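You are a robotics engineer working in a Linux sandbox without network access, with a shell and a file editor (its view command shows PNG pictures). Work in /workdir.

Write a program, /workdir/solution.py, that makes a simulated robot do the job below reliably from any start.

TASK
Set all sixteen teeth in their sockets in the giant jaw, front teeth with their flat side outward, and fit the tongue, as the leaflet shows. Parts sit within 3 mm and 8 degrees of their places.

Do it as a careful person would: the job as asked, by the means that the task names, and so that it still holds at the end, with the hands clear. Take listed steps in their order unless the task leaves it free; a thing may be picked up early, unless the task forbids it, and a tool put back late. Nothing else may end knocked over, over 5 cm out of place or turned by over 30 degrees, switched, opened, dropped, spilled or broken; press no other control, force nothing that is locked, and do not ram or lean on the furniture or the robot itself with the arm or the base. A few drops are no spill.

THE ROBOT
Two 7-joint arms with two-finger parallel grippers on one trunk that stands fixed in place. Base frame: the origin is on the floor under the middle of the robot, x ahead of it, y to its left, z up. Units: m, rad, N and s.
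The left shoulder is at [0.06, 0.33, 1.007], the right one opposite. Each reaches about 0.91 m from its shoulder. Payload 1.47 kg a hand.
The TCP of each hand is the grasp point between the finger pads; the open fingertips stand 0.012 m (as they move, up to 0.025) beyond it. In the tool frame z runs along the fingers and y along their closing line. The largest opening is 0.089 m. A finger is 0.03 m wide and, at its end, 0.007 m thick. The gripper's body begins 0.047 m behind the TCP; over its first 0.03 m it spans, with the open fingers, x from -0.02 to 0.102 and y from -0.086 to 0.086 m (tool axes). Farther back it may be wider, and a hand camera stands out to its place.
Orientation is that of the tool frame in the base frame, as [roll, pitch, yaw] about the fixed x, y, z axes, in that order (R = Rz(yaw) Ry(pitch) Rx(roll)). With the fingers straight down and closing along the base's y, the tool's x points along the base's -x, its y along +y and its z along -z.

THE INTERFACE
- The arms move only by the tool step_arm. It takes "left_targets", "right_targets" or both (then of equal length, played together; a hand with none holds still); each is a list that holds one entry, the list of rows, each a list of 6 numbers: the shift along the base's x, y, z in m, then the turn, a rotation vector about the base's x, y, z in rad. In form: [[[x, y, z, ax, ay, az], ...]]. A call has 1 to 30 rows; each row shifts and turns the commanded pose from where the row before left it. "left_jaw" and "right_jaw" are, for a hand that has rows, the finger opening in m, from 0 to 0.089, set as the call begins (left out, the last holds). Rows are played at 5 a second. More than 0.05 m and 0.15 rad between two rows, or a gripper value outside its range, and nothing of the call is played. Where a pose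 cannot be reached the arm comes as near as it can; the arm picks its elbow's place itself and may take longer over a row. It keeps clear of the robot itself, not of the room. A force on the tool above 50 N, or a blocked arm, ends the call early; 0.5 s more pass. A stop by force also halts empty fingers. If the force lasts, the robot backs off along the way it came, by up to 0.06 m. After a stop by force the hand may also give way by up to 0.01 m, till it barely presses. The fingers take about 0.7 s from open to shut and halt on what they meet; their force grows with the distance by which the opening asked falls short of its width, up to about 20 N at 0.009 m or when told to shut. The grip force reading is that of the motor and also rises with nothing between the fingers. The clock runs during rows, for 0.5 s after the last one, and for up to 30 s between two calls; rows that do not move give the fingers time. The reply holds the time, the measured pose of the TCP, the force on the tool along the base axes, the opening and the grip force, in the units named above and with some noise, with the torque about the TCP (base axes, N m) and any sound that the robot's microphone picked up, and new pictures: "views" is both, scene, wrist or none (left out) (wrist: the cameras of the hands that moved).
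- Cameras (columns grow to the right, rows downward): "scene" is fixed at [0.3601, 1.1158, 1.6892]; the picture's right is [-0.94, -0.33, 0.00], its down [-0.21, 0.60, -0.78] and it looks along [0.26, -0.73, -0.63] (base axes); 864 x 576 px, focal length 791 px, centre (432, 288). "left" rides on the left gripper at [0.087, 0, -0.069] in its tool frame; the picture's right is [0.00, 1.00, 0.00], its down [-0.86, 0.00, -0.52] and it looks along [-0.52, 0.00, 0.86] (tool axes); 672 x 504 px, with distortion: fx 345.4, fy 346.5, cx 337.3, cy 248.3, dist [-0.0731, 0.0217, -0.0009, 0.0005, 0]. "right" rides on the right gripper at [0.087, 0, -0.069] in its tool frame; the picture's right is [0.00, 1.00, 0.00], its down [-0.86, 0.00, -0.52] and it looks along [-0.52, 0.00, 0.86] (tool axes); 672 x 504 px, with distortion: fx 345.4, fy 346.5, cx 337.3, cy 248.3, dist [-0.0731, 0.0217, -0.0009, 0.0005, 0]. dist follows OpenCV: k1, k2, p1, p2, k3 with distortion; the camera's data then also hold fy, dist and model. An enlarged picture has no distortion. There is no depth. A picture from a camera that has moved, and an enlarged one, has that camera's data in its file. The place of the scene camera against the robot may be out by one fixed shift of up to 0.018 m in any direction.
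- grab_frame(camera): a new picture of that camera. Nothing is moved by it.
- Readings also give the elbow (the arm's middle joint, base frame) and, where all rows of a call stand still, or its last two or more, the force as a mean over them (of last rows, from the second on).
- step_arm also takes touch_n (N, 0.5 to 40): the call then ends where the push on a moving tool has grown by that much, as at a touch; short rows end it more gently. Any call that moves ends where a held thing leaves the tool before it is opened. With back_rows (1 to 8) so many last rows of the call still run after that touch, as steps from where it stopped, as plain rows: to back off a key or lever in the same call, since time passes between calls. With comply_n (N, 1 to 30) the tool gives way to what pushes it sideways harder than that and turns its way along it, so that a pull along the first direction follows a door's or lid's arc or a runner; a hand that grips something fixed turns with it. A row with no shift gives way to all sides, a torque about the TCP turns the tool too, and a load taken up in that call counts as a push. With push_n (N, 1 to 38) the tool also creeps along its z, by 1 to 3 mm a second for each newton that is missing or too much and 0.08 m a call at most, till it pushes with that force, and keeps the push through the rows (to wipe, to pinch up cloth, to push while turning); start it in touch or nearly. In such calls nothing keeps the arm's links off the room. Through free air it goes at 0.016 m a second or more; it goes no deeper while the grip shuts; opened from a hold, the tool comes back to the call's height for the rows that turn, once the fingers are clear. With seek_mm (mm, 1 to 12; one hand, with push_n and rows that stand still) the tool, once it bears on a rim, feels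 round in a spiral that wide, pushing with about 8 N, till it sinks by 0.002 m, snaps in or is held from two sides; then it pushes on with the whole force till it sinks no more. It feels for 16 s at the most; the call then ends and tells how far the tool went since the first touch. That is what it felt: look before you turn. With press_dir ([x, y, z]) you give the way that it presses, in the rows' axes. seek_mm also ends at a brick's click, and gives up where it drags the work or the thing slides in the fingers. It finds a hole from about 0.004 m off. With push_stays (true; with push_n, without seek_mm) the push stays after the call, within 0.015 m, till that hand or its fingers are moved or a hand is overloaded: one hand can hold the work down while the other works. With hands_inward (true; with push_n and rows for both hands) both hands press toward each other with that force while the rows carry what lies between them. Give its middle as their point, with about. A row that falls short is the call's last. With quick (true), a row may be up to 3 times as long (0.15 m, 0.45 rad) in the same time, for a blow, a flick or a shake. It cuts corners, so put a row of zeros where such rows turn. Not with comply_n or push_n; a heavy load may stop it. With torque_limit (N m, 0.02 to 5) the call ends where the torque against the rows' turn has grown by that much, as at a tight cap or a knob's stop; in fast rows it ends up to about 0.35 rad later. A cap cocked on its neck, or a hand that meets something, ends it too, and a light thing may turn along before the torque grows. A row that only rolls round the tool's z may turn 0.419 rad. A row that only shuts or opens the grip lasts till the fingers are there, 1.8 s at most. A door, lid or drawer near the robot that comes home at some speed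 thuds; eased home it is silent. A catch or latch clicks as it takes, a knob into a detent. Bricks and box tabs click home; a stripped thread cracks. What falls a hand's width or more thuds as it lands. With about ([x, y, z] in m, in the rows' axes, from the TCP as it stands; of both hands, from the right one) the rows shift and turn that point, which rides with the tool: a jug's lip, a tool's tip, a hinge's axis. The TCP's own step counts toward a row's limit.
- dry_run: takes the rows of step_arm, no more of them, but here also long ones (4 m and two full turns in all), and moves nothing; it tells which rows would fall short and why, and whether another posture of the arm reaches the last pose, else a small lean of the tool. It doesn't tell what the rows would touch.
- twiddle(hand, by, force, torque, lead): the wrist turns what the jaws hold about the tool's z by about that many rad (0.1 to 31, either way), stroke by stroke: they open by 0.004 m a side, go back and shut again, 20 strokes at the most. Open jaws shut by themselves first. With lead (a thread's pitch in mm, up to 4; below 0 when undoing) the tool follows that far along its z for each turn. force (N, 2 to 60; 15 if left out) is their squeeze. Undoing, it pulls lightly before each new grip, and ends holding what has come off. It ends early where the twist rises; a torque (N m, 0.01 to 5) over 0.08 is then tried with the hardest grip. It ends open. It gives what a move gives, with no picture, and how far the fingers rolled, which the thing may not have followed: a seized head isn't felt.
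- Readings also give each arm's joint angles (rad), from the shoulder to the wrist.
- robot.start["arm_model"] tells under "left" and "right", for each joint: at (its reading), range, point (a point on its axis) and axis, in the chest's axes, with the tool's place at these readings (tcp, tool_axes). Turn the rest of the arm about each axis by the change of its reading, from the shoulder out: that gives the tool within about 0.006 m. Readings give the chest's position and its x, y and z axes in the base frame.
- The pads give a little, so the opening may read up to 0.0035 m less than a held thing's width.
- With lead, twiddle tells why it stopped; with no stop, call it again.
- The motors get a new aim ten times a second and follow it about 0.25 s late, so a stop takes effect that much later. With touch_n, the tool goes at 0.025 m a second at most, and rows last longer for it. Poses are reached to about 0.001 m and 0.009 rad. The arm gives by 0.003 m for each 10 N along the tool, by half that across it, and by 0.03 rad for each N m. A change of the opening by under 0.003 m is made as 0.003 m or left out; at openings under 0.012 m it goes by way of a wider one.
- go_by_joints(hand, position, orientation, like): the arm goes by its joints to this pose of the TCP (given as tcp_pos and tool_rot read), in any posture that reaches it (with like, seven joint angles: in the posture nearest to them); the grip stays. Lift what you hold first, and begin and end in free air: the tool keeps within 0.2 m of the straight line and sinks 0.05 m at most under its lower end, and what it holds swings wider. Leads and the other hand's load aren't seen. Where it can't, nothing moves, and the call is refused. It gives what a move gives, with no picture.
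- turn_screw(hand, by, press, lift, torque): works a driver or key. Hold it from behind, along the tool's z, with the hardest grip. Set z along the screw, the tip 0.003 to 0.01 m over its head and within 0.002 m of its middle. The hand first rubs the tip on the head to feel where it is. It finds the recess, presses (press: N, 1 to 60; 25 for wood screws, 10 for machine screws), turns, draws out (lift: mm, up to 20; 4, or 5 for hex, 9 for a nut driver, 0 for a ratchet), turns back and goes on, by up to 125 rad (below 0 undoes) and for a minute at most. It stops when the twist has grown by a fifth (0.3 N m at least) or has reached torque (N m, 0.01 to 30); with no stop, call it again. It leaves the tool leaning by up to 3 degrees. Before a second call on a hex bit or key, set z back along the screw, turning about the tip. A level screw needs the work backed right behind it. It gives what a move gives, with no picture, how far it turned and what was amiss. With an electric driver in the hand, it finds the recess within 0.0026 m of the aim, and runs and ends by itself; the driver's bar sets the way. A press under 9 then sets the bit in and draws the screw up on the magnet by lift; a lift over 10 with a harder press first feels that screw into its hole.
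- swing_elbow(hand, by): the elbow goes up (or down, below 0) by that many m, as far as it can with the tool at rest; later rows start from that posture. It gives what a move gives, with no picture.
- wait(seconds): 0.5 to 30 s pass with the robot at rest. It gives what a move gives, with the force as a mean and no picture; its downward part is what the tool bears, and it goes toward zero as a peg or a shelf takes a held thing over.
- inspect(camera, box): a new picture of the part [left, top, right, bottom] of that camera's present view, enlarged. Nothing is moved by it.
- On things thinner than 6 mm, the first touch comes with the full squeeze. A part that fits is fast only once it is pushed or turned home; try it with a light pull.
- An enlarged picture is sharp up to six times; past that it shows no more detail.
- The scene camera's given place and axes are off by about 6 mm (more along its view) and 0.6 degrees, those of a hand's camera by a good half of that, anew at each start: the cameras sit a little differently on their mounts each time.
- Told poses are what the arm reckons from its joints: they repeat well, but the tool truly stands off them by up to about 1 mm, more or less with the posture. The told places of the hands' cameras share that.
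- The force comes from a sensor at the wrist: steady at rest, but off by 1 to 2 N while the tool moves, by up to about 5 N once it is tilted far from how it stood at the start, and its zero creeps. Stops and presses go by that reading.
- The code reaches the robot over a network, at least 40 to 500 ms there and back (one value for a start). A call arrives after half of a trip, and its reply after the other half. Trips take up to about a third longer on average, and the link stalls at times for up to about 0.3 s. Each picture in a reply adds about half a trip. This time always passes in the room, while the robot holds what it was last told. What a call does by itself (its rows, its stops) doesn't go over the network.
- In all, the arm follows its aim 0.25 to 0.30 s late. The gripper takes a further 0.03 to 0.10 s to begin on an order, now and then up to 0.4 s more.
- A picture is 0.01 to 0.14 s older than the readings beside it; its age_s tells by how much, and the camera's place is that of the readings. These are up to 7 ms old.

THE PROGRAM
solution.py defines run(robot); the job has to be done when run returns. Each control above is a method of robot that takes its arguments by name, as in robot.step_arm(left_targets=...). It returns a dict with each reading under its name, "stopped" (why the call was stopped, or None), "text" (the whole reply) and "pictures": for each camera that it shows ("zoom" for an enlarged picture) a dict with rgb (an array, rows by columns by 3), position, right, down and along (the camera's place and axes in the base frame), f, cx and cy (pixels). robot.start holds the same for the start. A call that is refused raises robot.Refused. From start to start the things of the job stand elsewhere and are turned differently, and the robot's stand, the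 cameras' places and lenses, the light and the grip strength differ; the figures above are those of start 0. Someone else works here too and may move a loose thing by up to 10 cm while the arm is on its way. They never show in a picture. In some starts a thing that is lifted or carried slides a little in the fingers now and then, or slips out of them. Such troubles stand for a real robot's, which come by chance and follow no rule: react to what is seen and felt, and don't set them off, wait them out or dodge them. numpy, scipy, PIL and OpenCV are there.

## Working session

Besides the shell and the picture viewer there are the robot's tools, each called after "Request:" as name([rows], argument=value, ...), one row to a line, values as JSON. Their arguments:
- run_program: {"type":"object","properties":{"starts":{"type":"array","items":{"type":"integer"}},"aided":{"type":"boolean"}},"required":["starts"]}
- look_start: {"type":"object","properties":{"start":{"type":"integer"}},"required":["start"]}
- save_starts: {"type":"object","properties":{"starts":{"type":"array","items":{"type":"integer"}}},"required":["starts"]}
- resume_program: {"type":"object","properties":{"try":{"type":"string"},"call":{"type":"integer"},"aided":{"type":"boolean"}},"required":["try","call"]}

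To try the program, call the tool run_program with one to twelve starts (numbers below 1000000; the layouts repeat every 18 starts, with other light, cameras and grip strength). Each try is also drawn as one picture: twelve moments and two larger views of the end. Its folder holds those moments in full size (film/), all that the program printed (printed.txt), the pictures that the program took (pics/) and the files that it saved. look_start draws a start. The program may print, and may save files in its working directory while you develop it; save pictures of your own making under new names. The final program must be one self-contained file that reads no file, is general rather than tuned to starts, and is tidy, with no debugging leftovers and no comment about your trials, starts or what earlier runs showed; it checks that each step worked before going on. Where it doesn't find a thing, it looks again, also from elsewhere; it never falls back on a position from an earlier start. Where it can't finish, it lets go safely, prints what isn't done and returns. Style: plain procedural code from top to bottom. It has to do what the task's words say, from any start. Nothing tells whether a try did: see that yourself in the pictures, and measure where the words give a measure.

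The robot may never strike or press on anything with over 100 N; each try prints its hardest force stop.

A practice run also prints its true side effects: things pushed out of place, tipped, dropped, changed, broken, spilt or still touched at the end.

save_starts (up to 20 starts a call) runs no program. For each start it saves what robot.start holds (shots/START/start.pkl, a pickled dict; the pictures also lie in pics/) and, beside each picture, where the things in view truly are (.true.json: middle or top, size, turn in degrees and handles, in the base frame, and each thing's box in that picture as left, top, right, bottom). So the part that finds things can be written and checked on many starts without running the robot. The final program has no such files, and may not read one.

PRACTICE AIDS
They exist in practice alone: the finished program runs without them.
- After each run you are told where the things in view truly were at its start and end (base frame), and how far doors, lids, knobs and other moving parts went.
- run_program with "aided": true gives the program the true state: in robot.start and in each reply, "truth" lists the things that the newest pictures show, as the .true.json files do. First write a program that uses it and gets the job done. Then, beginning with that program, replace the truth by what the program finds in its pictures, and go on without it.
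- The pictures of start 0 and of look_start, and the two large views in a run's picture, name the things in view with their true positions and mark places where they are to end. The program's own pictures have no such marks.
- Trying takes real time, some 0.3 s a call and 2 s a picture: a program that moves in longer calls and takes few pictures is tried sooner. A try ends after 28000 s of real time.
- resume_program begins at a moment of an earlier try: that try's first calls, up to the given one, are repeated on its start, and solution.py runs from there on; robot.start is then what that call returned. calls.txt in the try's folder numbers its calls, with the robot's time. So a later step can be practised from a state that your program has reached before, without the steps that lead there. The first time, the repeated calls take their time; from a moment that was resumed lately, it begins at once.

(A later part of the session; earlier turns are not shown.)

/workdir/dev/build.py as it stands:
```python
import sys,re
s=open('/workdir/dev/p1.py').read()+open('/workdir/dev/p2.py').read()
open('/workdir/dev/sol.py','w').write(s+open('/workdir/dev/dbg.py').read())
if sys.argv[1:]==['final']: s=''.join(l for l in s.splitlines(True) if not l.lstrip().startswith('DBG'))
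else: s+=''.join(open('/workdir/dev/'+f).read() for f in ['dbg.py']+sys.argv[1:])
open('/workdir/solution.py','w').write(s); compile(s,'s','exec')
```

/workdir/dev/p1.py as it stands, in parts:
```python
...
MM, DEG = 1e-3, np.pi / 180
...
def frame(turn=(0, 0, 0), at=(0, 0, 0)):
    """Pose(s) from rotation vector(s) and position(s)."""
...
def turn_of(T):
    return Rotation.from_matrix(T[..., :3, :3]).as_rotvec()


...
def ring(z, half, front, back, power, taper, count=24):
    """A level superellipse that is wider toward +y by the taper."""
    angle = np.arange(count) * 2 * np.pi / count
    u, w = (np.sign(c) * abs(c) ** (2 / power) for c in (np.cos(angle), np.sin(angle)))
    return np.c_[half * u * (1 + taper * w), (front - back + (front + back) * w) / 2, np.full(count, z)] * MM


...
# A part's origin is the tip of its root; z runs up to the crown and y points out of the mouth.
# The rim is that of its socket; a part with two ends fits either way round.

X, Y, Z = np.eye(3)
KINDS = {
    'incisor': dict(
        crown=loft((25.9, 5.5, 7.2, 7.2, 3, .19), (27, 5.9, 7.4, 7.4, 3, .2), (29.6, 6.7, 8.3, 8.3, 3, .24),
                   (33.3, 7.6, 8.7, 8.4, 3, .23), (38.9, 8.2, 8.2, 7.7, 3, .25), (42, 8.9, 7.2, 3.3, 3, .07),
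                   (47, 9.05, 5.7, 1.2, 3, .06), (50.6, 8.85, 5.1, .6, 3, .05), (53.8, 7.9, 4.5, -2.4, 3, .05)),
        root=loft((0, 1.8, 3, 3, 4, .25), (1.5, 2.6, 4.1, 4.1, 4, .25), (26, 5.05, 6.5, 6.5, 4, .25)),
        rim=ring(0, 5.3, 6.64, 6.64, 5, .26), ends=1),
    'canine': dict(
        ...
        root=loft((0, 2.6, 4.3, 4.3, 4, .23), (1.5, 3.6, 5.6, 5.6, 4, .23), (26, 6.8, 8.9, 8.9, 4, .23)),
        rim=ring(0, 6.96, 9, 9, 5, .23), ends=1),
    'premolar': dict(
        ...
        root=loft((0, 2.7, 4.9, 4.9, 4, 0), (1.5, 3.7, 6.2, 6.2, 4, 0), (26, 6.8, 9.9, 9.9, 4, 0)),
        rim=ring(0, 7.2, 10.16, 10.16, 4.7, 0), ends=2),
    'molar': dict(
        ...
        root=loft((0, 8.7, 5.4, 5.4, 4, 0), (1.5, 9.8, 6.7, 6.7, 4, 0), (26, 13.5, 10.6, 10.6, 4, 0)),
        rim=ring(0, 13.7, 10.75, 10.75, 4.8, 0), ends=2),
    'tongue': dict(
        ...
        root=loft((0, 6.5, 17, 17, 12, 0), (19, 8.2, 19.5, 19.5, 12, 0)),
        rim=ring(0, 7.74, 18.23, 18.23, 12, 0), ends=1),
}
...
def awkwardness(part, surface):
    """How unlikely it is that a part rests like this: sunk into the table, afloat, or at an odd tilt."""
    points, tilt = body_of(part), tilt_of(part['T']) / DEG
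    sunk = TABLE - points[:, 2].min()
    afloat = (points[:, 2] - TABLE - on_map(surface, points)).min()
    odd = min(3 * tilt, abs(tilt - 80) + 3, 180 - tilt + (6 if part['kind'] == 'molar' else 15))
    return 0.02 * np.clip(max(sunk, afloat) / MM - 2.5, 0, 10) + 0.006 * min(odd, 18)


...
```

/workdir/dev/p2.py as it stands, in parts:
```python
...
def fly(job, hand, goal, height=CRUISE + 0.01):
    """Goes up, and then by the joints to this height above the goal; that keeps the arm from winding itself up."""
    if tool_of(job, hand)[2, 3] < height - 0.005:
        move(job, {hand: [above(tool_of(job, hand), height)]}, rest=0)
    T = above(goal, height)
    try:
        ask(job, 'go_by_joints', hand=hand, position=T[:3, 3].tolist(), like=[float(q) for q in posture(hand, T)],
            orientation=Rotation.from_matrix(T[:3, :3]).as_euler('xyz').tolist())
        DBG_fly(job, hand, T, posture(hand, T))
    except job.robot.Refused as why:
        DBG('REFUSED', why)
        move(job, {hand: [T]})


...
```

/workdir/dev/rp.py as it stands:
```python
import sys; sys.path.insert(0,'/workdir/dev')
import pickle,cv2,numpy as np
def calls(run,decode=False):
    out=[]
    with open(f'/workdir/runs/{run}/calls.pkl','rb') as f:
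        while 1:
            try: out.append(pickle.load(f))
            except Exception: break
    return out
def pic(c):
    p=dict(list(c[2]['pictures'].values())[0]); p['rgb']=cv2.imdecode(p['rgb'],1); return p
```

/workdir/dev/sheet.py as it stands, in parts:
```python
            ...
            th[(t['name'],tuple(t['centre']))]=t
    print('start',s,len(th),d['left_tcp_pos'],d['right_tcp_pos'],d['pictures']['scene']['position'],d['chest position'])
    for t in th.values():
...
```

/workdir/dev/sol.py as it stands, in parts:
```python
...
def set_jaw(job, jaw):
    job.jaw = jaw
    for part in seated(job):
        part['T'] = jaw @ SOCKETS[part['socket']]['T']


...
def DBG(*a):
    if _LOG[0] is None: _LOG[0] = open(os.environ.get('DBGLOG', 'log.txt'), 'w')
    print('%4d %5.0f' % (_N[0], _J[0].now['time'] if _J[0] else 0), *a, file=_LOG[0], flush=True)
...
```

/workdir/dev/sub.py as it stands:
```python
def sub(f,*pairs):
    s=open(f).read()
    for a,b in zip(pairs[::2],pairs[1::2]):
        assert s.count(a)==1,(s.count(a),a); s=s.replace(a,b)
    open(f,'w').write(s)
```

View /workdir/runs/024_start84/film.png

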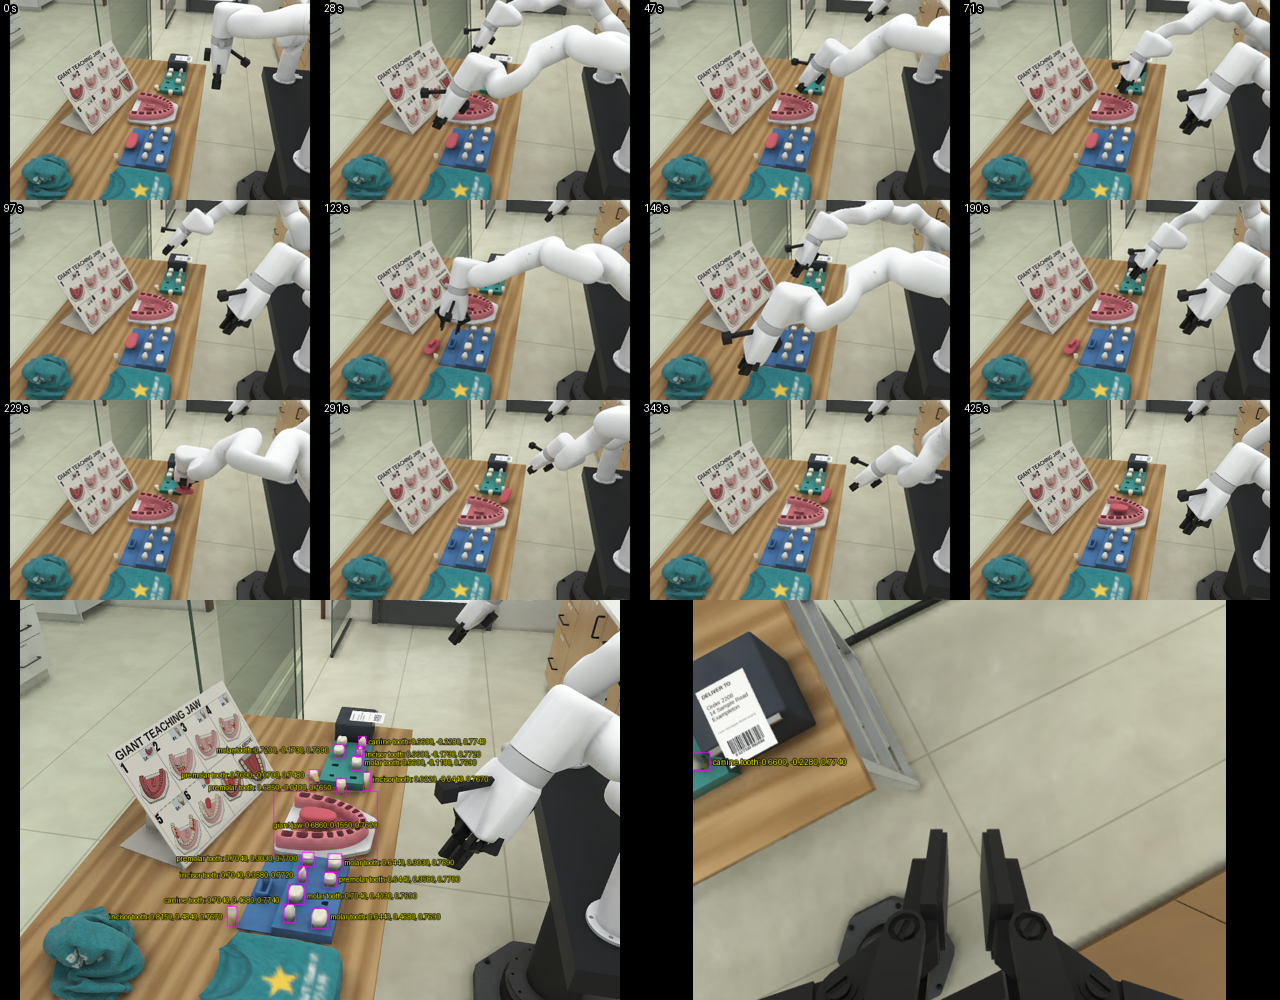

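```bash
cd /workdir/dev; python - <<'E'
from rp import *
C=calls('024_start84')
for i in range(158,166):
    c=C[i]; r=c[2]; j=[(t['centre'],t['yaw']) for t in r.get('truth') or [] if 'jaw' in t['name']]
    print(i,c[0],r.get('time'),j,r.get('left_tcp_pos'),r.get('left_tool_rot'),r.get('left_elbow'),r.get('left_wrist_force'),r.get('stopped'), r.get('left_joint angles')); 
    if i in(162,163): print('   ',r['text'][:200].replace('\n',' | '), '...', r['text'][-200:].replace('\n',' | '))
E
```

```text
158 step_arm 244.2 [([0.74, 0.13, 0.762], -90.0)] [0.4639, 0.1029, 0.908] [3.136, -0.663, -0.515] [0.066, 0.333, 1.3049] [-0.1, 0.2, 0.4] None [0.585, -0.164, -0.105, 2.745, -0.126, -0.105, 0.089]
159 inspect None [([0.74, 0.13, 0.762], -90.0)] None None None None None None
160 step_arm 246.5 [([0.74, 0.13, 0.762], -90.0)] [0.6093, 0.175, 0.9075] [-3.138, -0.658, -0.283] [0.1471, 0.2801, 1.287] [0.2, 0.1, 0.1] None [0.693, 0.171, -0.339, 2.332, 0.562, -0.01, -0.468]
161 inspect None [([0.74, 0.13, 0.762], -90.0)] None None None None None None
162 go_by_joints 260.7 [([0.74, 0.13, 0.762], -90.0)] [0.6099, 0.0271, 0.9003] [2.985, -1.063, 0.152] [0.1221, 0.1111, 1.1991] [0.0, -0.3, 0.4] None [1.452, 0.731, -0.733, 2.105, 1.03, -0.44, -0.03]
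    time: 260.7 | left_tcp_pos: [0.6099, 0.0271, 0.9003] | left_tool_rot: [2.985, -1.063, 0.152] | left_wrist_force: [0.0, -0.3, 0.4] | left_moment: [-0.01, 0.01, 0.01] | left_gripper_width: 0.0148 | left_grasp_force ...  [-0.461, -0.658, -0.009, 2.663, -0.016, 0.593, 0.012] | right_elbow: [-0.0639, -0.269, 1.271] | chest position: [-0.0, -0.0, 1.0071] | chest axes: [[1.0, -0.0001, 0.0], [0.0001, 1.0, 0.0], [0.0, 0.0, 1.0]]
163 step_arm 262.3 [([0.686, 0.155, 0.762], -92.0)] [0.6099, 0.0278, 0.8184] [2.985, -1.063, 0.147] [0.1619, 0.094, 1.1579] [0.2, -0.1, 0.2] None [1.267, 0.885, -0.532, 2.077, 0.869, -0.602, 0.176]
    time: 262.3 | left_tcp_pos: [0.6099, 0.0278, 0.8184] | left_tool_rot: [2.985, -1.063, 0.147] | left_wrist_force: [0.2, -0.1, 0.2] | left_moment: [-0.02, -0.01, -0.01] | left_gripper_width: 0.0551 | left_grasp_for ... ght_elbow: [-0.0639, -0.269, 1.271] | left joints allow a turn about the tool's z of: [5.934, -4.538] | chest position: [-0.0, -0.0, 1.0071] | chest axes: [[1.0, 0.0, 0.0], [0.0, 1.0, 0.0], [0.0, 0.0, 1.0]]
164 inspect None [([0.686, 0.155, 0.762], -92.0)] None None None None None None
165 step_arm 266.4 [([0.686, 0.155, 0.762], -92.0)] [0.6109, 0.0239, 0.7676] [2.965, -1.063, 0.164] [0.18, 0.0821, 1.1188] [0.0, 0.0, 0.2] None [1.208, 1.023, -0.466, 2.002, 0.84, -0.661, 0.258]
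```

```bash
cd /workdir/runs; (for d in 024_start79 024_start83 024_start82; do echo == $d; f=$d/log.txt; n=$(grep -n "DROP" $f | head -1 | cut -d: -f1); tail -n +$n $f | grep -E "look ton|look None|PLAN|NOPLAN|PUSH|TROUBLE|DROP|FAIL|gripped|LOST|SET|sits" | awk '{k=($3=="look")} {if(k){s=$0} else {if(s!="")print s; s=""; print}}' | head -26; done) | sed 's/|.*//; s/trays.*)\]//; s/  */ /g' | cut -c1-100; cat ../dev/t9.py
```

```text
== 024_start79
 98 147 DROP at [777.5 344.5 825.2] w 47
 100 151 LOST
 155 220 look ton [888.4 338.1 21.8] tilt 57 yaw -92 sc 0.81/0.83 moved 0.2 1 
 155 220 NOPLAN
 155 220 PUSH left [885.6 276. 771.8] [-3.5 19.7 0. ] lean 45
 215 317 look ton [888.2 354.3 21.9] tilt 57 yaw -98 sc 0.78/0.82 moved 0.6 1 
 215 317 NOPLAN
 215 317 PUSH left [885.4 291.7 771.8] [-3.5 19.7 0. ] lean 45
 275 409 look ton [888.6 368.2 21.8] tilt 57 yaw -105 sc 0.81/0.85 moved 0.2 0 
 275 409 NOPLAN
 275 409 PUSH left [885.7 429.4 771.8] [ -3.5 -19.7 0. ] lean 45
 335 504 look ton [887.5 356.4 22.1] tilt 123 yaw -113 sc 0.82/0.88 moved 0.1 0 
 335 504 PLAN tongue left pinch 8 across -1 inset 6 lean 34>22 cost 36.0 table None lift 1.0
 340 522 gripped 0.0 of 36.8 [-0.2, -0.1, -0.1]
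 341 524 FAIL at [0.9 0.4 0.8]
 350 534 look ton [887.4 356.4 22.3] tilt 123 yaw -113 sc 0.80/0.85 moved 0.2 0 
 350 534 PLAN tongue left pinch 8 across 1 inset 6 lean 35>22 cost 39.2 table None lift 1.0
 355 556 gripped 0.0 of 36.8 [0.2, -0.1, 0.1]
 356 558 FAIL at [0.9 0.4 0.8]
 365 571 look ton [887.6 356.3 21.9] tilt 124 yaw -112 sc 0.82/0.88 moved 0.2 0 
 365 571 PLAN tongue left pinch 8 across -1 inset 6 lean 34>22 cost 43.0 table None lift 1.0
 370 594 gripped 0.0 of 36.8 [0.1, -0.2, -0.1]
 371 596 FAIL at [0.9 0.4 0.8]
 380 606 look ton [887.4 356.6 22.2] tilt 123 yaw -113 sc 0.84/0.89 moved 0.3 0 
 380 606 PLAN tongue left pinch 8 across 1 inset 4.5 lean 64>8 cost 46.0 table None lift 1.0
 385 632 gripped 0.0 of 36.8 [-0.3, 0.0, -0.6]
== 024_start83
 75 99 DROP at [777.7 394.2 875.1] w 47
 77 103 LOST
 125 154 look ton [935.3 398.4 11.8] tilt 174 yaw -31 sc 0.86/0.84 moved 0.5 1 
 125 154 NOPLAN
 172 213 look ton [935.5 398.3 11.6] tilt 174 yaw -31 sc 0.85/0.82 moved 0.4 0 
 172 213 NOPLAN
 219 275 look ton [935.4 398.6 12.1] tilt 174 yaw -32 sc 0.83/0.80 moved 0.4 1 
 219 275 NOPLAN
== 024_start82
 96 144 DROP at [777. 395.9 824.3] w 47
 98 148 LOST
 168 241 look ton [857.7 383.4 11. ] tilt 176 yaw -79 sc 0.80/0.82 moved 0.4 1 
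 168 241 NOPLAN
 168 241 PUSH left [867.8 430.9 772.7] [-10. -17.3 0. ] lean 45
 236 352 look ton [852.1 364.6 10. ] tilt 175 yaw -74 sc 0.82/0.82 moved 0.9 1 
 236 352 NOPLAN
 236 352 PUSH left [864.4 420.7 770.6] [-10. -17.3 0. ] lean 45
 311 466 look ton [847. 354. 10.9] tilt 176 yaw -63 sc 0.83/0.84 moved 0.2 1 
 311 466 NOPLAN
 311 466 PUSH left [849.5 411.4 771.6] [ -6.8 -18.8 0. ] lean 45
 386 581 look ton [843.7 340.4 11.3] tilt 177 yaw -60 sc 0.81/0.83 moved 0.3 0 
 386 581 PLAN tongue left pinch 0 across 1 inset 6 lean 52>52 cost 29.7 table None lift 1.0
 391 599 gripped 47.7 of 47.8 [-1.4, -0.4, 0.1]
 468 712 look ton [593.7 191.8 29.5] tilt 0 yaw 93 sc 0.90/0.88 moved 1.0 1 
 468 712 PLAN tongue left pinch 0 across -0.5 inset 8 lean 15>15 cost 0.5 jaw 16 lift 1.0
 473 722 gripped 47.7 of 47.8 [-1.1, -0.1, 0.5]
 482 738 sits 16 [ 0.5 0.3 -1. ] [-0.4 0.6 0. ] 0.87 32
# things that changed place while not held
from rp import *
from p1 import *
import glob
np.set_printoptions(suppress=True,linewidth=200,precision=0)
for run in sorted(d.split('/')[-1] for a in sys.argv[1:] for d in glob.glob(f'/workdir/runs/{a}*')):
  C=calls(run); S={}; known=[]; out=[]; rel=[]; names=set()
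  for i,(n,a,r0) in enumerate(C):
    S.update(r0)
    for h in HANDS:
        if n=='step_arm' and (a.get(h+'_jaw') or 0)>0 and len(a[h+'_targets'][0])==4 and not np.any(a[h+'_targets']): rel.append((i,np.array(S[h+'_tcp_pos'])))
        if n=='step_arm' and a.get(h+'_jaw')==0: rel.append((i,np.array(S[h+'_tcp_pos'])))
    if r0.get('truth') and r0['pictures']:
        for t in r0['truth']:
            c=np.array(t['centre']); names.add(t['name'])
            if any(norm(c-S[h+'_tcp_pos'])<0.06 and S[h+'_grasp_force']>3 for h in HANDS): continue
            same=[k for k in known if k['name']==t['name']]
            d=min([norm(c-k['centre']) for k in same],default=9)
            if d>0.004:
                if i>40 and same and not any(norm(c-p)<0.045 and i-j<30 for j,p in rel[-2:]): out.append(f"{i} {t['name'][:8]} {c*1e3-[0,0,740]} t{t.get('tilt')} d{d*1e3:.0f}")
                known.append(t)
  print(run,'; '.join(out[:14]))
print(names)
```

```bash
cd /workdir/dev; python - <<'E'
from sub import sub
sub('p1.py',
"""    odd = min(3 * tilt, abs(tilt - 80) + 3, 180 - tilt + (6 if part['kind'] == 'molar' else 15))
""","""    odd = min(3 * tilt, *[abs(tilt - usual) + rarity for usual, rarity in KINDS[part['kind']]['lies']])
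""",
"rim=ring(0, 5.3, 6.64, 6.64, 5, .26), ends=1)","rim=ring(0, 5.3, 6.64, 6.64, 5, .26), ends=1, lies=((80, 3), (180, 15)))",
"rim=ring(0, 6.96, 9, 9, 5, .23), ends=1)","rim=ring(0, 6.96, 9, 9, 5, .23), ends=1, lies=((80, 3), (180, 15)))",
"rim=ring(0, 7.2, 10.16, 10.16, 4.7, 0), ends=2)","rim=ring(0, 7.2, 10.16, 10.16, 4.7, 0), ends=2, lies=((80, 3), (180, 15)))",
"rim=ring(0, 13.7, 10.75, 10.75, 4.8, 0), ends=2)","rim=ring(0, 13.7, 10.75, 10.75, 4.8, 0), ends=2, lies=((80, 3), (180, 6)))",
"rim=ring(0, 7.74, 18.23, 18.23, 12, 0), ends=1)","rim=ring(0, 7.74, 18.23, 18.23, 12, 0), ends=1, lies=((42, 3), (57, 3), (175, 3)))",
"""# The rim is that of its socket; a part with two ends fits either way round.
""","""# The rim is that of its socket; a part with two ends fits either way round.
# Fallen over, it lies at one of a few tilts, each given with how rare it is.
""")
E
cat > inj_move.py <<'E'


# ---- test: the jaw or a tray is not where it is believed to be
_pick, _lower = pick, lower; _R = [None]; _n = [0]
def _shifted(job, what):
    r = _R[0]; d = r.choice([0.006, 0.012, 0.02, 0.035, 0.06]); a = r.uniform(-0.6, 0.6) + np.pi * r.integers(2)
    T = job.jaw if what == 'jaw' else job.trays[what]
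    M = frame([0, 0, r.uniform(-5, 5) * DEG], T[:3, 3] + [d * np.cos(a), d * np.sin(a), 0]) @ frame(at=-T[:3, 3])
    DBG('SHIFT', what, (M @ T - T)[:2, 3] * 1e3, '%.0f' % (turn_of(M)[2] / DEG))
    return M
def pick(job, part, *a):
    if _R[0] is None: _R[0] = np.random.default_rng(int(job.robot.start['pictures']['left']['rgb'].sum()) % 100000)
    _n[0] += 1
    if _n[0] in (1, 7, 14): set_jaw(job, _shifted(job, 'jaw') @ job.jaw)
    if _n[0] in (4, 12): part['T'] = _shifted(job, 'jaw')[:, :] @ part['T']; DBG('(part)')
    return _pick(job, part, *a)
def lower(job, hand, part, stop):
    if _n[0] == 10 and stop['on'] == 'jaw': set_jaw(job, _shifted(job, 'jaw') @ job.jaw); DBG('(late)')
    return _lower(job, hand, part, stop)
E
python build.py inj_move.py
```

```text
(no output)
```

Request:
run_program(starts=[84,85,86,87], aided=true)

```text
start 84: the program ran to its end; ended at 1550 s after 987 calls; force stops 0; side effects: none; picture: runs/025_start84/film.png
truly, at the start (base frame, m): giant jaw middle [0.74, 0.13, 0.762], turned -90.0 degrees; incisor tooth middle [0.815, 0.484, 0.767], turned -175.0 degrees; incisor tooth middle [0.704, 0.358, 0.772], turned -90.0 degrees; incisor tooth middle [0.66, -0.173, 0.772], turned -90.0 degrees; incisor tooth middle [0.622, -0.044, 0.767], turned -4.0 degrees; canine tooth middle [0.704, 0.468, 0.774], turned -90.0 degrees; canine tooth middle [0.66, -0.228, 0.774], turned -90.0 degrees; premolar tooth middle [0.644, 0.357, 0.77], turned -90.0 degrees; premolar tooth middle [0.704, 0.303, 0.77], turned -90.0 degrees; premolar tooth middle [0.685, -0.01, 0.765], turned -87.0 degrees; premolar tooth middle [0.769, -0.07, 0.748], turned -55.0 degrees; molar tooth middle [0.644, 0.468, 0.769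], turned -90.0 degrees; molar tooth middle [0.644, 0.303, 0.769], turned -90.0 degrees; molar tooth middle [0.704, 0.413, 0.769], turned -90.0 degrees; molar tooth middle [0.66, -0.118, 0.769], turned -90.0 degrees; molar tooth middle [0.72, -0.173, 0.769], turned -90.0 degrees
truly, at the end (base frame, m): giant jaw middle [0.74, 0.13, 0.762], turned -90.0 degrees; incisor tooth middle [0.667, 0.156, 0.786], turned -127.0 degrees; incisor tooth middle [0.668, 0.105, 0.786], turned -55.0 degrees; incisor tooth middle [0.659, 0.121, 0.786], turned -76.0 degrees; incisor tooth middle [0.659, 0.139, 0.786], turned -105.0 degrees; canine tooth middle [0.682, 0.09, 0.789], turned -38.0 degrees; canine tooth middle [0.682, 0.17, 0.789], turned -143.0 degrees; premolar tooth middle [0.701, 0.183, 0.784], turned -152.0 degrees; premolar tooth middle [0.702, 0.077, 0.784], turned -28.0 degrees; premolar tooth middle [0.723, 0.192, 0.784], turned 21.0 degrees; premolar tooth middle [0.723, 0.068, 0.784], turned -21.0 degrees; molar tooth middle [0.786, 0.207, 0.783], turned -172.0 degrees; molar tooth middle [0.751, 0.201, 0.783], turned 14.0 degrees; molar tooth middle [0.821, 0.211, 0.783], turned -178.0 degrees; molar tooth middle [0.751, 0.059, 0.783], turned -14.0 degrees; molar tooth middle [0.821, 0.049, 0.783], turned -3.0 degrees
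All sixteen teeth and the tongue are in place.

start 85: the program ran to its end; ended at 1437 s after 1030 calls; force stops 0; side effects: none; picture: runs/025_start85/film.png
truly, at the start (base frame, m): giant jaw middle [0.74, 0.13, 0.762], turned -90.0 degrees; incisor tooth middle [0.644, 0.413, 0.772], turned -90.0 degrees; incisor tooth middle [0.759, 0.474, 0.772], turned -99.0 degrees; incisor tooth middle [0.758, -0.046, 0.767], turned 177.0 degrees; incisor tooth middle [0.623, -0.016, 0.767], turned 171.0 degrees; canine tooth middle [0.704, 0.468, 0.774], turned -90.0 degrees; canine tooth middle [0.66, -0.207, 0.774], turned -90.0 degrees; premolar tooth middle [0.644, 0.357, 0.77], turned -90.0 degrees; premolar tooth middle [0.704, 0.303, 0.77], turned -90.0 degrees; premolar tooth middle [0.597, -0.075, 0.748], turned -3.0 degrees; premolar tooth middle [0.72, -0.098, 0.77], turned -90.0 degrees; molar tooth middle [0.644, 0.468, 0.769], turned -90.0 degrees; molar tooth middle [0.644, 0.303, 0.769], turned -90.0 degrees; molar tooth middle [0.704, 0.413, 0.769], turned -90.0 degrees; molar tooth middle [0.66, -0.098, 0.769], turned -90.0 degrees; molar tooth middle [0.72, -0.153, 0.769], turned -90.0 degrees
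truly, at the end (base frame, m): giant jaw middle [0.74, 0.13, 0.762], turned -90.0 degrees; incisor tooth middle [0.659, 0.139, 0.786], turned -103.0 degrees; incisor tooth middle [0.659, 0.121, 0.786], turned -76.0 degrees; incisor tooth middle [0.667, 0.104, 0.786], turned -53.0 degrees; incisor tooth middle [0.667, 0.156, 0.786], turned -125.0 degrees; canine tooth middle [0.682, 0.09, 0.789], turned -40.0 degrees; canine tooth middle [0.682, 0.17, 0.789], turned -143.0 degrees; premolar tooth middle [0.701, 0.182, 0.784], turned -154.0 degrees; premolar tooth middle [0.723, 0.192, 0.784], turned 21.0 degrees; premolar tooth middle [0.723, 0.068, 0.784], turned 159.0 degrees; premolar tooth middle [0.701, 0.078, 0.784], turned 152.0 degrees; molar tooth middle [0.751, 0.201, 0.783], turned -166.0 degrees; molar tooth middle [0.786, 0.207, 0.783], turned 8.0 degrees; molar tooth middle [0.821, 0.21, 0.783], turned -178.0 degrees; molar tooth middle [0.751, 0.059, 0.783], turned -14.0 degrees; molar tooth middle [0.786, 0.053, 0.783], turned 172.0 degrees
All sixteen teeth and the tongue are in place.

start 86: the program ran to its end; ended at 1437 s after 830 calls; force stops 0; side effects: none; picture: runs/025_start86/film.png
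truly, at the start (base frame, m): giant jaw middle [0.703, 0.021, 0.762], turned -89.0 degrees; incisor tooth middle [0.757, 0.373, 0.772], turned -179.0 degrees; incisor tooth middle [0.69, 0.251, 0.772], turned -93.0 degrees; incisor tooth middle [0.757, -0.204, 0.767], turned 96.0 degrees; incisor tooth middle [0.72, -0.142, 0.772], turned -90.0 degrees; canine tooth middle [0.816, 0.359, 0.769], turned -175.0 degrees; canine tooth middle [0.66, -0.307, 0.774], turned -90.0 degrees; premolar tooth middle [0.63, 0.254, 0.77], turned -93.0 degrees; premolar tooth middle [0.687, 0.196, 0.77], turned -93.0 degrees; premolar tooth middle [0.66, -0.143, 0.77], turned -90.0 degrees; premolar tooth middle [0.72, -0.198, 0.77], turned -90.0 degrees; molar tooth middle [0.635, 0.364, 0.769], turned -93.0 degrees; molar tooth middle [0.627, 0.199, 0.769], turned -93.0 degrees; molar tooth middle [0.692, 0.306, 0.769], turned -93.0 degrees; molar tooth middle [0.66, -0.197, 0.769], turned -90.0 degrees; molar tooth middle [0.72, -0.252, 0.769], turned -90.0 degrees
truly, at the end (base frame, m): giant jaw middle [0.703, 0.021, 0.762], turned -89.0 degrees; incisor tooth middle [0.622, 0.01, 0.786], turned -74.0 degrees; incisor tooth middle [0.621, 0.028, 0.786], turned -103.0 degrees; incisor tooth middle [0.631, -0.006, 0.786], turned -52.0 degrees; incisor tooth middle [0.629, 0.045, 0.786], turned -125.0 degrees; canine tooth middle [0.646, -0.02, 0.789], turned -37.0 degrees; canine tooth middle [0.644, 0.06, 0.789], turned -141.0 degrees; premolar tooth middle [0.663, 0.073, 0.784], turned 29.0 degrees; premolar tooth middle [0.684, 0.083, 0.784], turned 22.0 degrees; premolar tooth middle [0.666, -0.033, 0.784], turned 154.0 degrees; premolar tooth middle [0.687, -0.041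, 0.784], turned 161.0 degrees; molar tooth middle [0.747, 0.1, 0.783], turned -171.0 degrees; molar tooth middle [0.712, 0.092, 0.783], turned 15.0 degrees; molar tooth middle [0.782, 0.103, 0.783], turned -176.0 degrees; molar tooth middle [0.715, -0.05, 0.783], turned 168.0 degrees; molar tooth middle [0.785, -0.057, 0.783], turned 179.0 degrees
All sixteen teeth and the tongue are in place.

start 87: the program ran to its end; ended at 1252 s after 767 calls; force stops 0; side effects: none; picture: runs/025_start87/film.png
truly, at the start (base frame, m): giant jaw middle [0.74, 0.03, 0.762], turned -90.0 degrees; incisor tooth middle [0.649, 0.307, 0.772], turned -88.0 degrees; incisor tooth middle [0.711, 0.254, 0.772], turned -88.0 degrees; incisor tooth middle [0.623, -0.11, 0.767], turned -148.0 degrees; incisor tooth middle [0.72, -0.142, 0.772], turned -90.0 degrees; canine tooth middle [0.78, 0.384, 0.774], turned -73.0 degrees; canine tooth middle [0.66, -0.307, 0.774], turned -90.0 degrees; premolar tooth middle [0.651, 0.252, 0.77], turned -88.0 degrees; premolar tooth middle [0.713, 0.199, 0.77], turned -88.0 degrees; premolar tooth middle [0.668, -0.107, 0.765], turned 82.0 degrees; premolar tooth middle [0.76, -0.201, 0.765], turned 88.0 degrees; molar tooth middle [0.648, 0.362, 0.769], turned -88.0 degrees; molar tooth middle [0.653, 0.197, 0.769], turned -88.0 degrees; molar tooth middle [0.709, 0.309, 0.769], turned -88.0 degrees; molar tooth middle [0.66, -0.197, 0.769], turned -90.0 degrees; molar tooth middle [0.72, -0.252, 0.769], turned -90.0 degrees
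truly, at the end (base frame, m): giant jaw middle [0.74, 0.03, 0.762], turned -90.0 degrees; incisor tooth middle [0.667, 0.004, 0.786], turned -51.0 degrees; incisor tooth middle [0.659, 0.039, 0.786], turned -104.0 degrees; incisor tooth middle [0.659, 0.021, 0.786], turned -77.0 degrees; incisor tooth middle [0.668, 0.056, 0.786], turned -127.0 degrees; canine tooth middle [0.682, -0.01, 0.789], turned -38.0 degrees; canine tooth middle [0.682, 0.07, 0.789], turned -144.0 degrees; premolar tooth middle [0.701, 0.083, 0.784], turned 28.0 degrees; premolar tooth middle [0.723, 0.092, 0.784], turned 21.0 degrees; premolar tooth middle [0.702, -0.022, 0.784], turned -28.0 degrees; premolar tooth middle [0.723, -0.032, 0.784], turned -21.0 degrees; molar tooth middle [0.751, 0.101, 0.783], turned -166.0 degrees; molar tooth middle [0.752, -0.04, 0.783], turned -14.0 degrees; molar tooth middle [0.821, -0.051, 0.783], turned -2.0 degrees; molar tooth middle [0.786, -0.047, 0.783], turned 172.0 degrees; molar tooth middle [0.821, 0.11, 0.783], turned 2.0 degrees
All sixteen teeth and the tongue are in place.
```

```bash
cd /workdir/runs; for d in 025_start8{4,5,6,7}; do echo == $d; grep -A7 "SHIFT" $d/log.txt | grep -vE " (grip|pre|look|stopped|gripped|SURVEY|push) |^--" | sed 's/|.*//; s/  */ /g; s/pinch.*cost/c/' | cut -c1-70 | cut -d' ' -f4- | tr '\n' ';' | sed 's/SHIFT/\nSHIFT/g'; echo; done
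```

```text
== 025_start84

SHIFT jaw [-17.1 10.4] -4;seat jaw [ 1.7 -0.8 -0. ] 0.20 270;FAIL at [0.6 0.1 0.8];seat 5 [ 0.2 -1.3 0. ] 0.77 77;lowered, short -0.9 [0.0, 0.0, 0.0];
SHIFT jaw [31.5 15.3] -3;(part);FAIL at [ 0.7 -0. 0.8];
SHIFT jaw [19.7 3.6] 4;seat jaw [-1.2 -5. 0. ] 0.11 231;FAIL at [0.7 0.2 0.8];seat 5 [-1.3 -0.6 0. ] 0.73 95;lowered, short -0.1 [0.6, 0.1, -0.1];
SHIFT jaw [10.3 6.2] -3;(late);lowered, short 22.4 [0.3, 0.1, 0.9];lowered, short 22.2 [0.5, 0.0, 0.8];lowered, short 22.1 [0.1, -0.1, 0.7];
SHIFT jaw [-5.8 1.3] -4;(part);FAIL at [ 0.7 -0. 0.8];
SHIFT jaw [5.9 1.3] -0;seat jaw [-6.3 -1.8 0. ] 0.79 171;lowered, short -1.5 [0.5, 0.6, 0.2];sits 7 [-0.9 -0.1 -1.6] [ 0.1 -1.1 -0.6] 0.99 26;
== 025_start85

SHIFT jaw [34.9 2.2] -5;seat jaw [-2.3 -7. -0. ] 0.09 207;FAIL at [0.7 0.1 0.8];seat 4 [-0.1 -0.4 0. ] 0.54 73;lowered, short -0.1 [-0.5, -0.4, 1.2];
SHIFT jaw [19. -6.3] -1;(part);FAIL at [ 0.8 -0.1 0.8];PLAN incisor left c 3.1 jaw 1 lift 4.0;
SHIFT jaw [-20. -0.2] -5;seat jaw [ 1.5 4.1 -0. ] 0.14 205;FAIL at [0.7 0.1 0.8];seat 4 [ 0.5 -0.4 0. ] 0.77 96;lowered, short 0.6 [0.5, 1.1, 1.2];
SHIFT jaw [ 5.8 -1.5] 3;(late);lowered, short 24.3 [-0.5, 0.2, 0.7];lowered, short 24.4 [-0.2, 0.0, 0.8];lowered, short 24.4 [-0.4, 0.2, 0.7];
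SHIFT jaw [-57.3 17.8] 5;(part);FAIL at [0.6 0.4 0.8];
SHIFT jaw [-19.1 -5.8] -0;seat jaw [ 3.6 -1.8 0. ] 0.11 177;FAIL at [0.7 0.1 0.8];seat 4 [-1.6 -1.1 0. ] 0.65 110;lowered, short 0.2 [0.3, 0.5, 0.1];
== 025_start86

SHIFT jaw [-11.4 -3.8] 3;seat jaw [7.3 2.4 0. ] 0.25 246;FAIL at [0.6 0. 0.8];seat 4 [ 0.5 0.3 -0. ] 0.62 114;lowered, short 0.1 [0.0, 0.0, 0.0];
SHIFT jaw [-11.4 -3.7] 2;(part);FAIL at [0.7 0.4 0.8];
SHIFT jaw [34.7 -4.7] 1;seat jaw [-1.7 -9.4 0. ] 0.15 208;FAIL at [ 0.7 -0. 0.8];seat 5 [0.2 0.7 0. ] 0.93 50;lowered, short 0.2 [1.1, 0.3, -0.3];
SHIFT jaw [33.5 10. ] 4;(part);FAIL at [0.6 0.3 0.8];
SHIFT jaw [-59.5 -7.5] -1;seat jaw [-1.8 4.4 0. ] 0.03 172;FAIL at [ 0.6 -0. 0.8];seat 5 [-1.1 -2.1 -0. ] 0.88 73;lowered, short 0.2 [0.6, 0.4, -0.4];
== 025_start87

SHIFT jaw [-11.9 1.5] -5;seat jaw [12.8 -8.5 0. ] 0.91 202;lowered, short 0.1 [-0.1, 0.2, -0.3];sits 1 [ 0.2 -0.6 1.4] [ 0.7 0.3 -1. ] 0.90 32;
SHIFT jaw [-54.3 -25.6] 3;(part);FAIL at [ 0.7 -0.2 0.8];
SHIFT jaw [ 5.6 -2.3] 3;seat jaw [-8.1 6. 0. ] 0.83 246;lowered, short 0.0 [0.8, 0.5, 0.2];sits 5 [-0.2 -0. 0.3] [-0.1 -0.3 0.2] 0.61 27;SHORT left 2.2 mm 0.2 deg [559.6 128.1 907.6] lean 38 stretch;
SHIFT jaw [59.8 5. ] 3;(late);lowered, short 24.3 [0.7, 0.0, 0.0];lowered, short 24.3 [0.6, 0.1, 0.6];lowered, short 24.3 [0.4, 0.2, 0.0];
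SHIFT jaw [-5.5 2.3] 4;(part);FAIL at [0.7 0.2 0.8];
SHIFT jaw [17.9 9. ] -1;seat jaw [-3.3 -0.3 0. ] 0.05 174;FAIL at [ 0.7 -0. 0.8];seat 5 [0.3 0.2 0. ] 0.87 65;lowered, short 0.1 [0.9, -0.1, 0.3];
```

```bash
cd /workdir/dev; python - <<'E'
from sub import sub
sub('p2.py',"""    except job.robot.Refused as why:
        DBG('REFUSED', why)
""","""    except job.robot.Refused:
        DBG('REFUSED')
""")
E
python build.py final; cd ..; wc solution.py; awk 'length>120{print FILENAME": "FNR": "length}' solution.py | wc -l; awk 'length>120{print FNR": "$0}' solution.py; grep -n "DBG\|truth\|open(" solution.py; python - <<'E'
import ast,re,collections
s=open('/workdir/solution.py').read(); t=ast.parse(s)
names=collections.Counter(n.id for n in ast.walk(t) if isinstance(n,ast.Name) and isinstance(n.ctx,ast.Load))
for n in t.body:
    if isinstance(n,ast.FunctionDef):
        if not names[n.name]: print('unused fn',n.name)
        st={x.id for x in ast.walk(n) if isinstance(x,ast.Name) and isinstance(x.ctx,ast.Store)}|{a.arg for a in n.args.args}
        ld={x.id for x in ast.walk(n) if isinstance(x,ast.Name) and isinstance(x.ctx,ast.Load)}
        if st-ld-{'_'}: print(n.name,'unused',st-ld-{'_'})
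    if isinstance(n,ast.Assign):
        for x in ast.walk(n.targets[0]):
            if isinstance(x,ast.Name) and not names[x.id]: print('unused',x.id)
print([n.name for n in t.body if isinstance(n,ast.FunctionDef) and not ast.get_docstring(n)])
E
```

```text
 1490  9744 72113 solution.py
15
413:             rows[-1][:, k:k + 6] = -(motion_rows(found[-1], v['T'][:3, 3]).reshape(-1, 3) @ v['T'][:3, :3]).reshape(-1, 6)
416:         step = robust_step(np.vstack(rows), found[:, 6], found[:, 7] / 40, reach / 2, spread * np.r_[np.ones(17), 6], -total)
446:         for colour, T, body in [(RED, jaw, np.vstack(JAW_SOLIDS))] + [(c, T, TRAY_BODIES[c][0]) for c, T in trays.items()]:
680:     at = np.interp(np.arange(rings[0, 0, 2], rings[-1, 0, 2] + 1.5 * MM, 1.5 * MM), rings[:, 0, 2], np.arange(len(rings)))
696:                 + [(box((np.copysign(x, part['T'][2, 0]),), (y,), (18.7, 39)), Z, 5) for x in (4, 10) for y in (26, -26)])
739:                      + [box((-15, 0, 15), (wide + out,), (tip - back,)) for out, back in ((22, 40), (32, 56), (50, 72))])
856:     empty = [dict(s, on='jaw', socket=i) for i, s in enumerate(SOCKETS) if i not in filled and s['kind'] == part['kind']]
939:     """The best straight push of a part, if with all later moves it costs less than the limit: hand, first and last pose.
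1100:         eyes = {'right': np.array([x - abs(shift) / 2, y, 1.07]), 'left': np.array([x - abs(shift) / 2, y + 0.55, 1.07])}
1128:             T = frame([0, 0, bearing(hand, target)]) @ frame([0, -lean * DEG, 0]) @ frame([0, 0, turn * DEG]) @ FINGERS_DOWN
1167:         if any(close(part['T'] @ middle, seat @ frame([0, 0, end * np.pi]) @ middle, 2.5, 12) for end in range(kind['ends'])):
1334:         (rim_of(hole), darkness, 14) for hole in HOLES if hole['on'] == stop['on'] and is_free(job, seat_of(job, hole), part)]
1335:     T, found = fit(without([photo(job, hand)], job.parts), anchor(job, stop), shapes, (4, 3, 2, 1.5), (.01, .01, 2, 4, 4, .01))
1439:     if part['socket'] is not None and not sits_home(job, [photo(job, hand, middle_of(part), 0.13 if name == 'tongue' else 0.07)], part):
1452:         loose = [p for p in job.parts if p['kind'] == name and p['socket'] is None and not any(overlap(p, s) for s in stuck)]
push unused {'part'}
see_grip unused {'found'}
['carry', 'raised', 'turn_of', 'close', 'grid', 'box', 'loft', 'whiteness', 'darkness', 'redness', 'coolness', 'colour_classes', 'rim_of', 'finger_shapes', 'mounted', 'paint', 'project', 'sample', 'classes', 'outlines', 'jaw_shapes', 'find_jaw', 'tray_shapes', 'find_trays', 'fixed_solids', 'middle_of', 'body_of', 'tilt_of', 'part_shapes', 'overlap', 'bearing', 'wrapped', 'above', 'seat_of', 'hole_stops', 'ask', 'tool_of', 'opening', 'rows_through', 'set_fingers', 'park', 'seated', 'filled', 'missing', 'forget', 'set_jaw', 'others', 'fail', 'holds', 'goal_of', 'let_go', 'run']
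```

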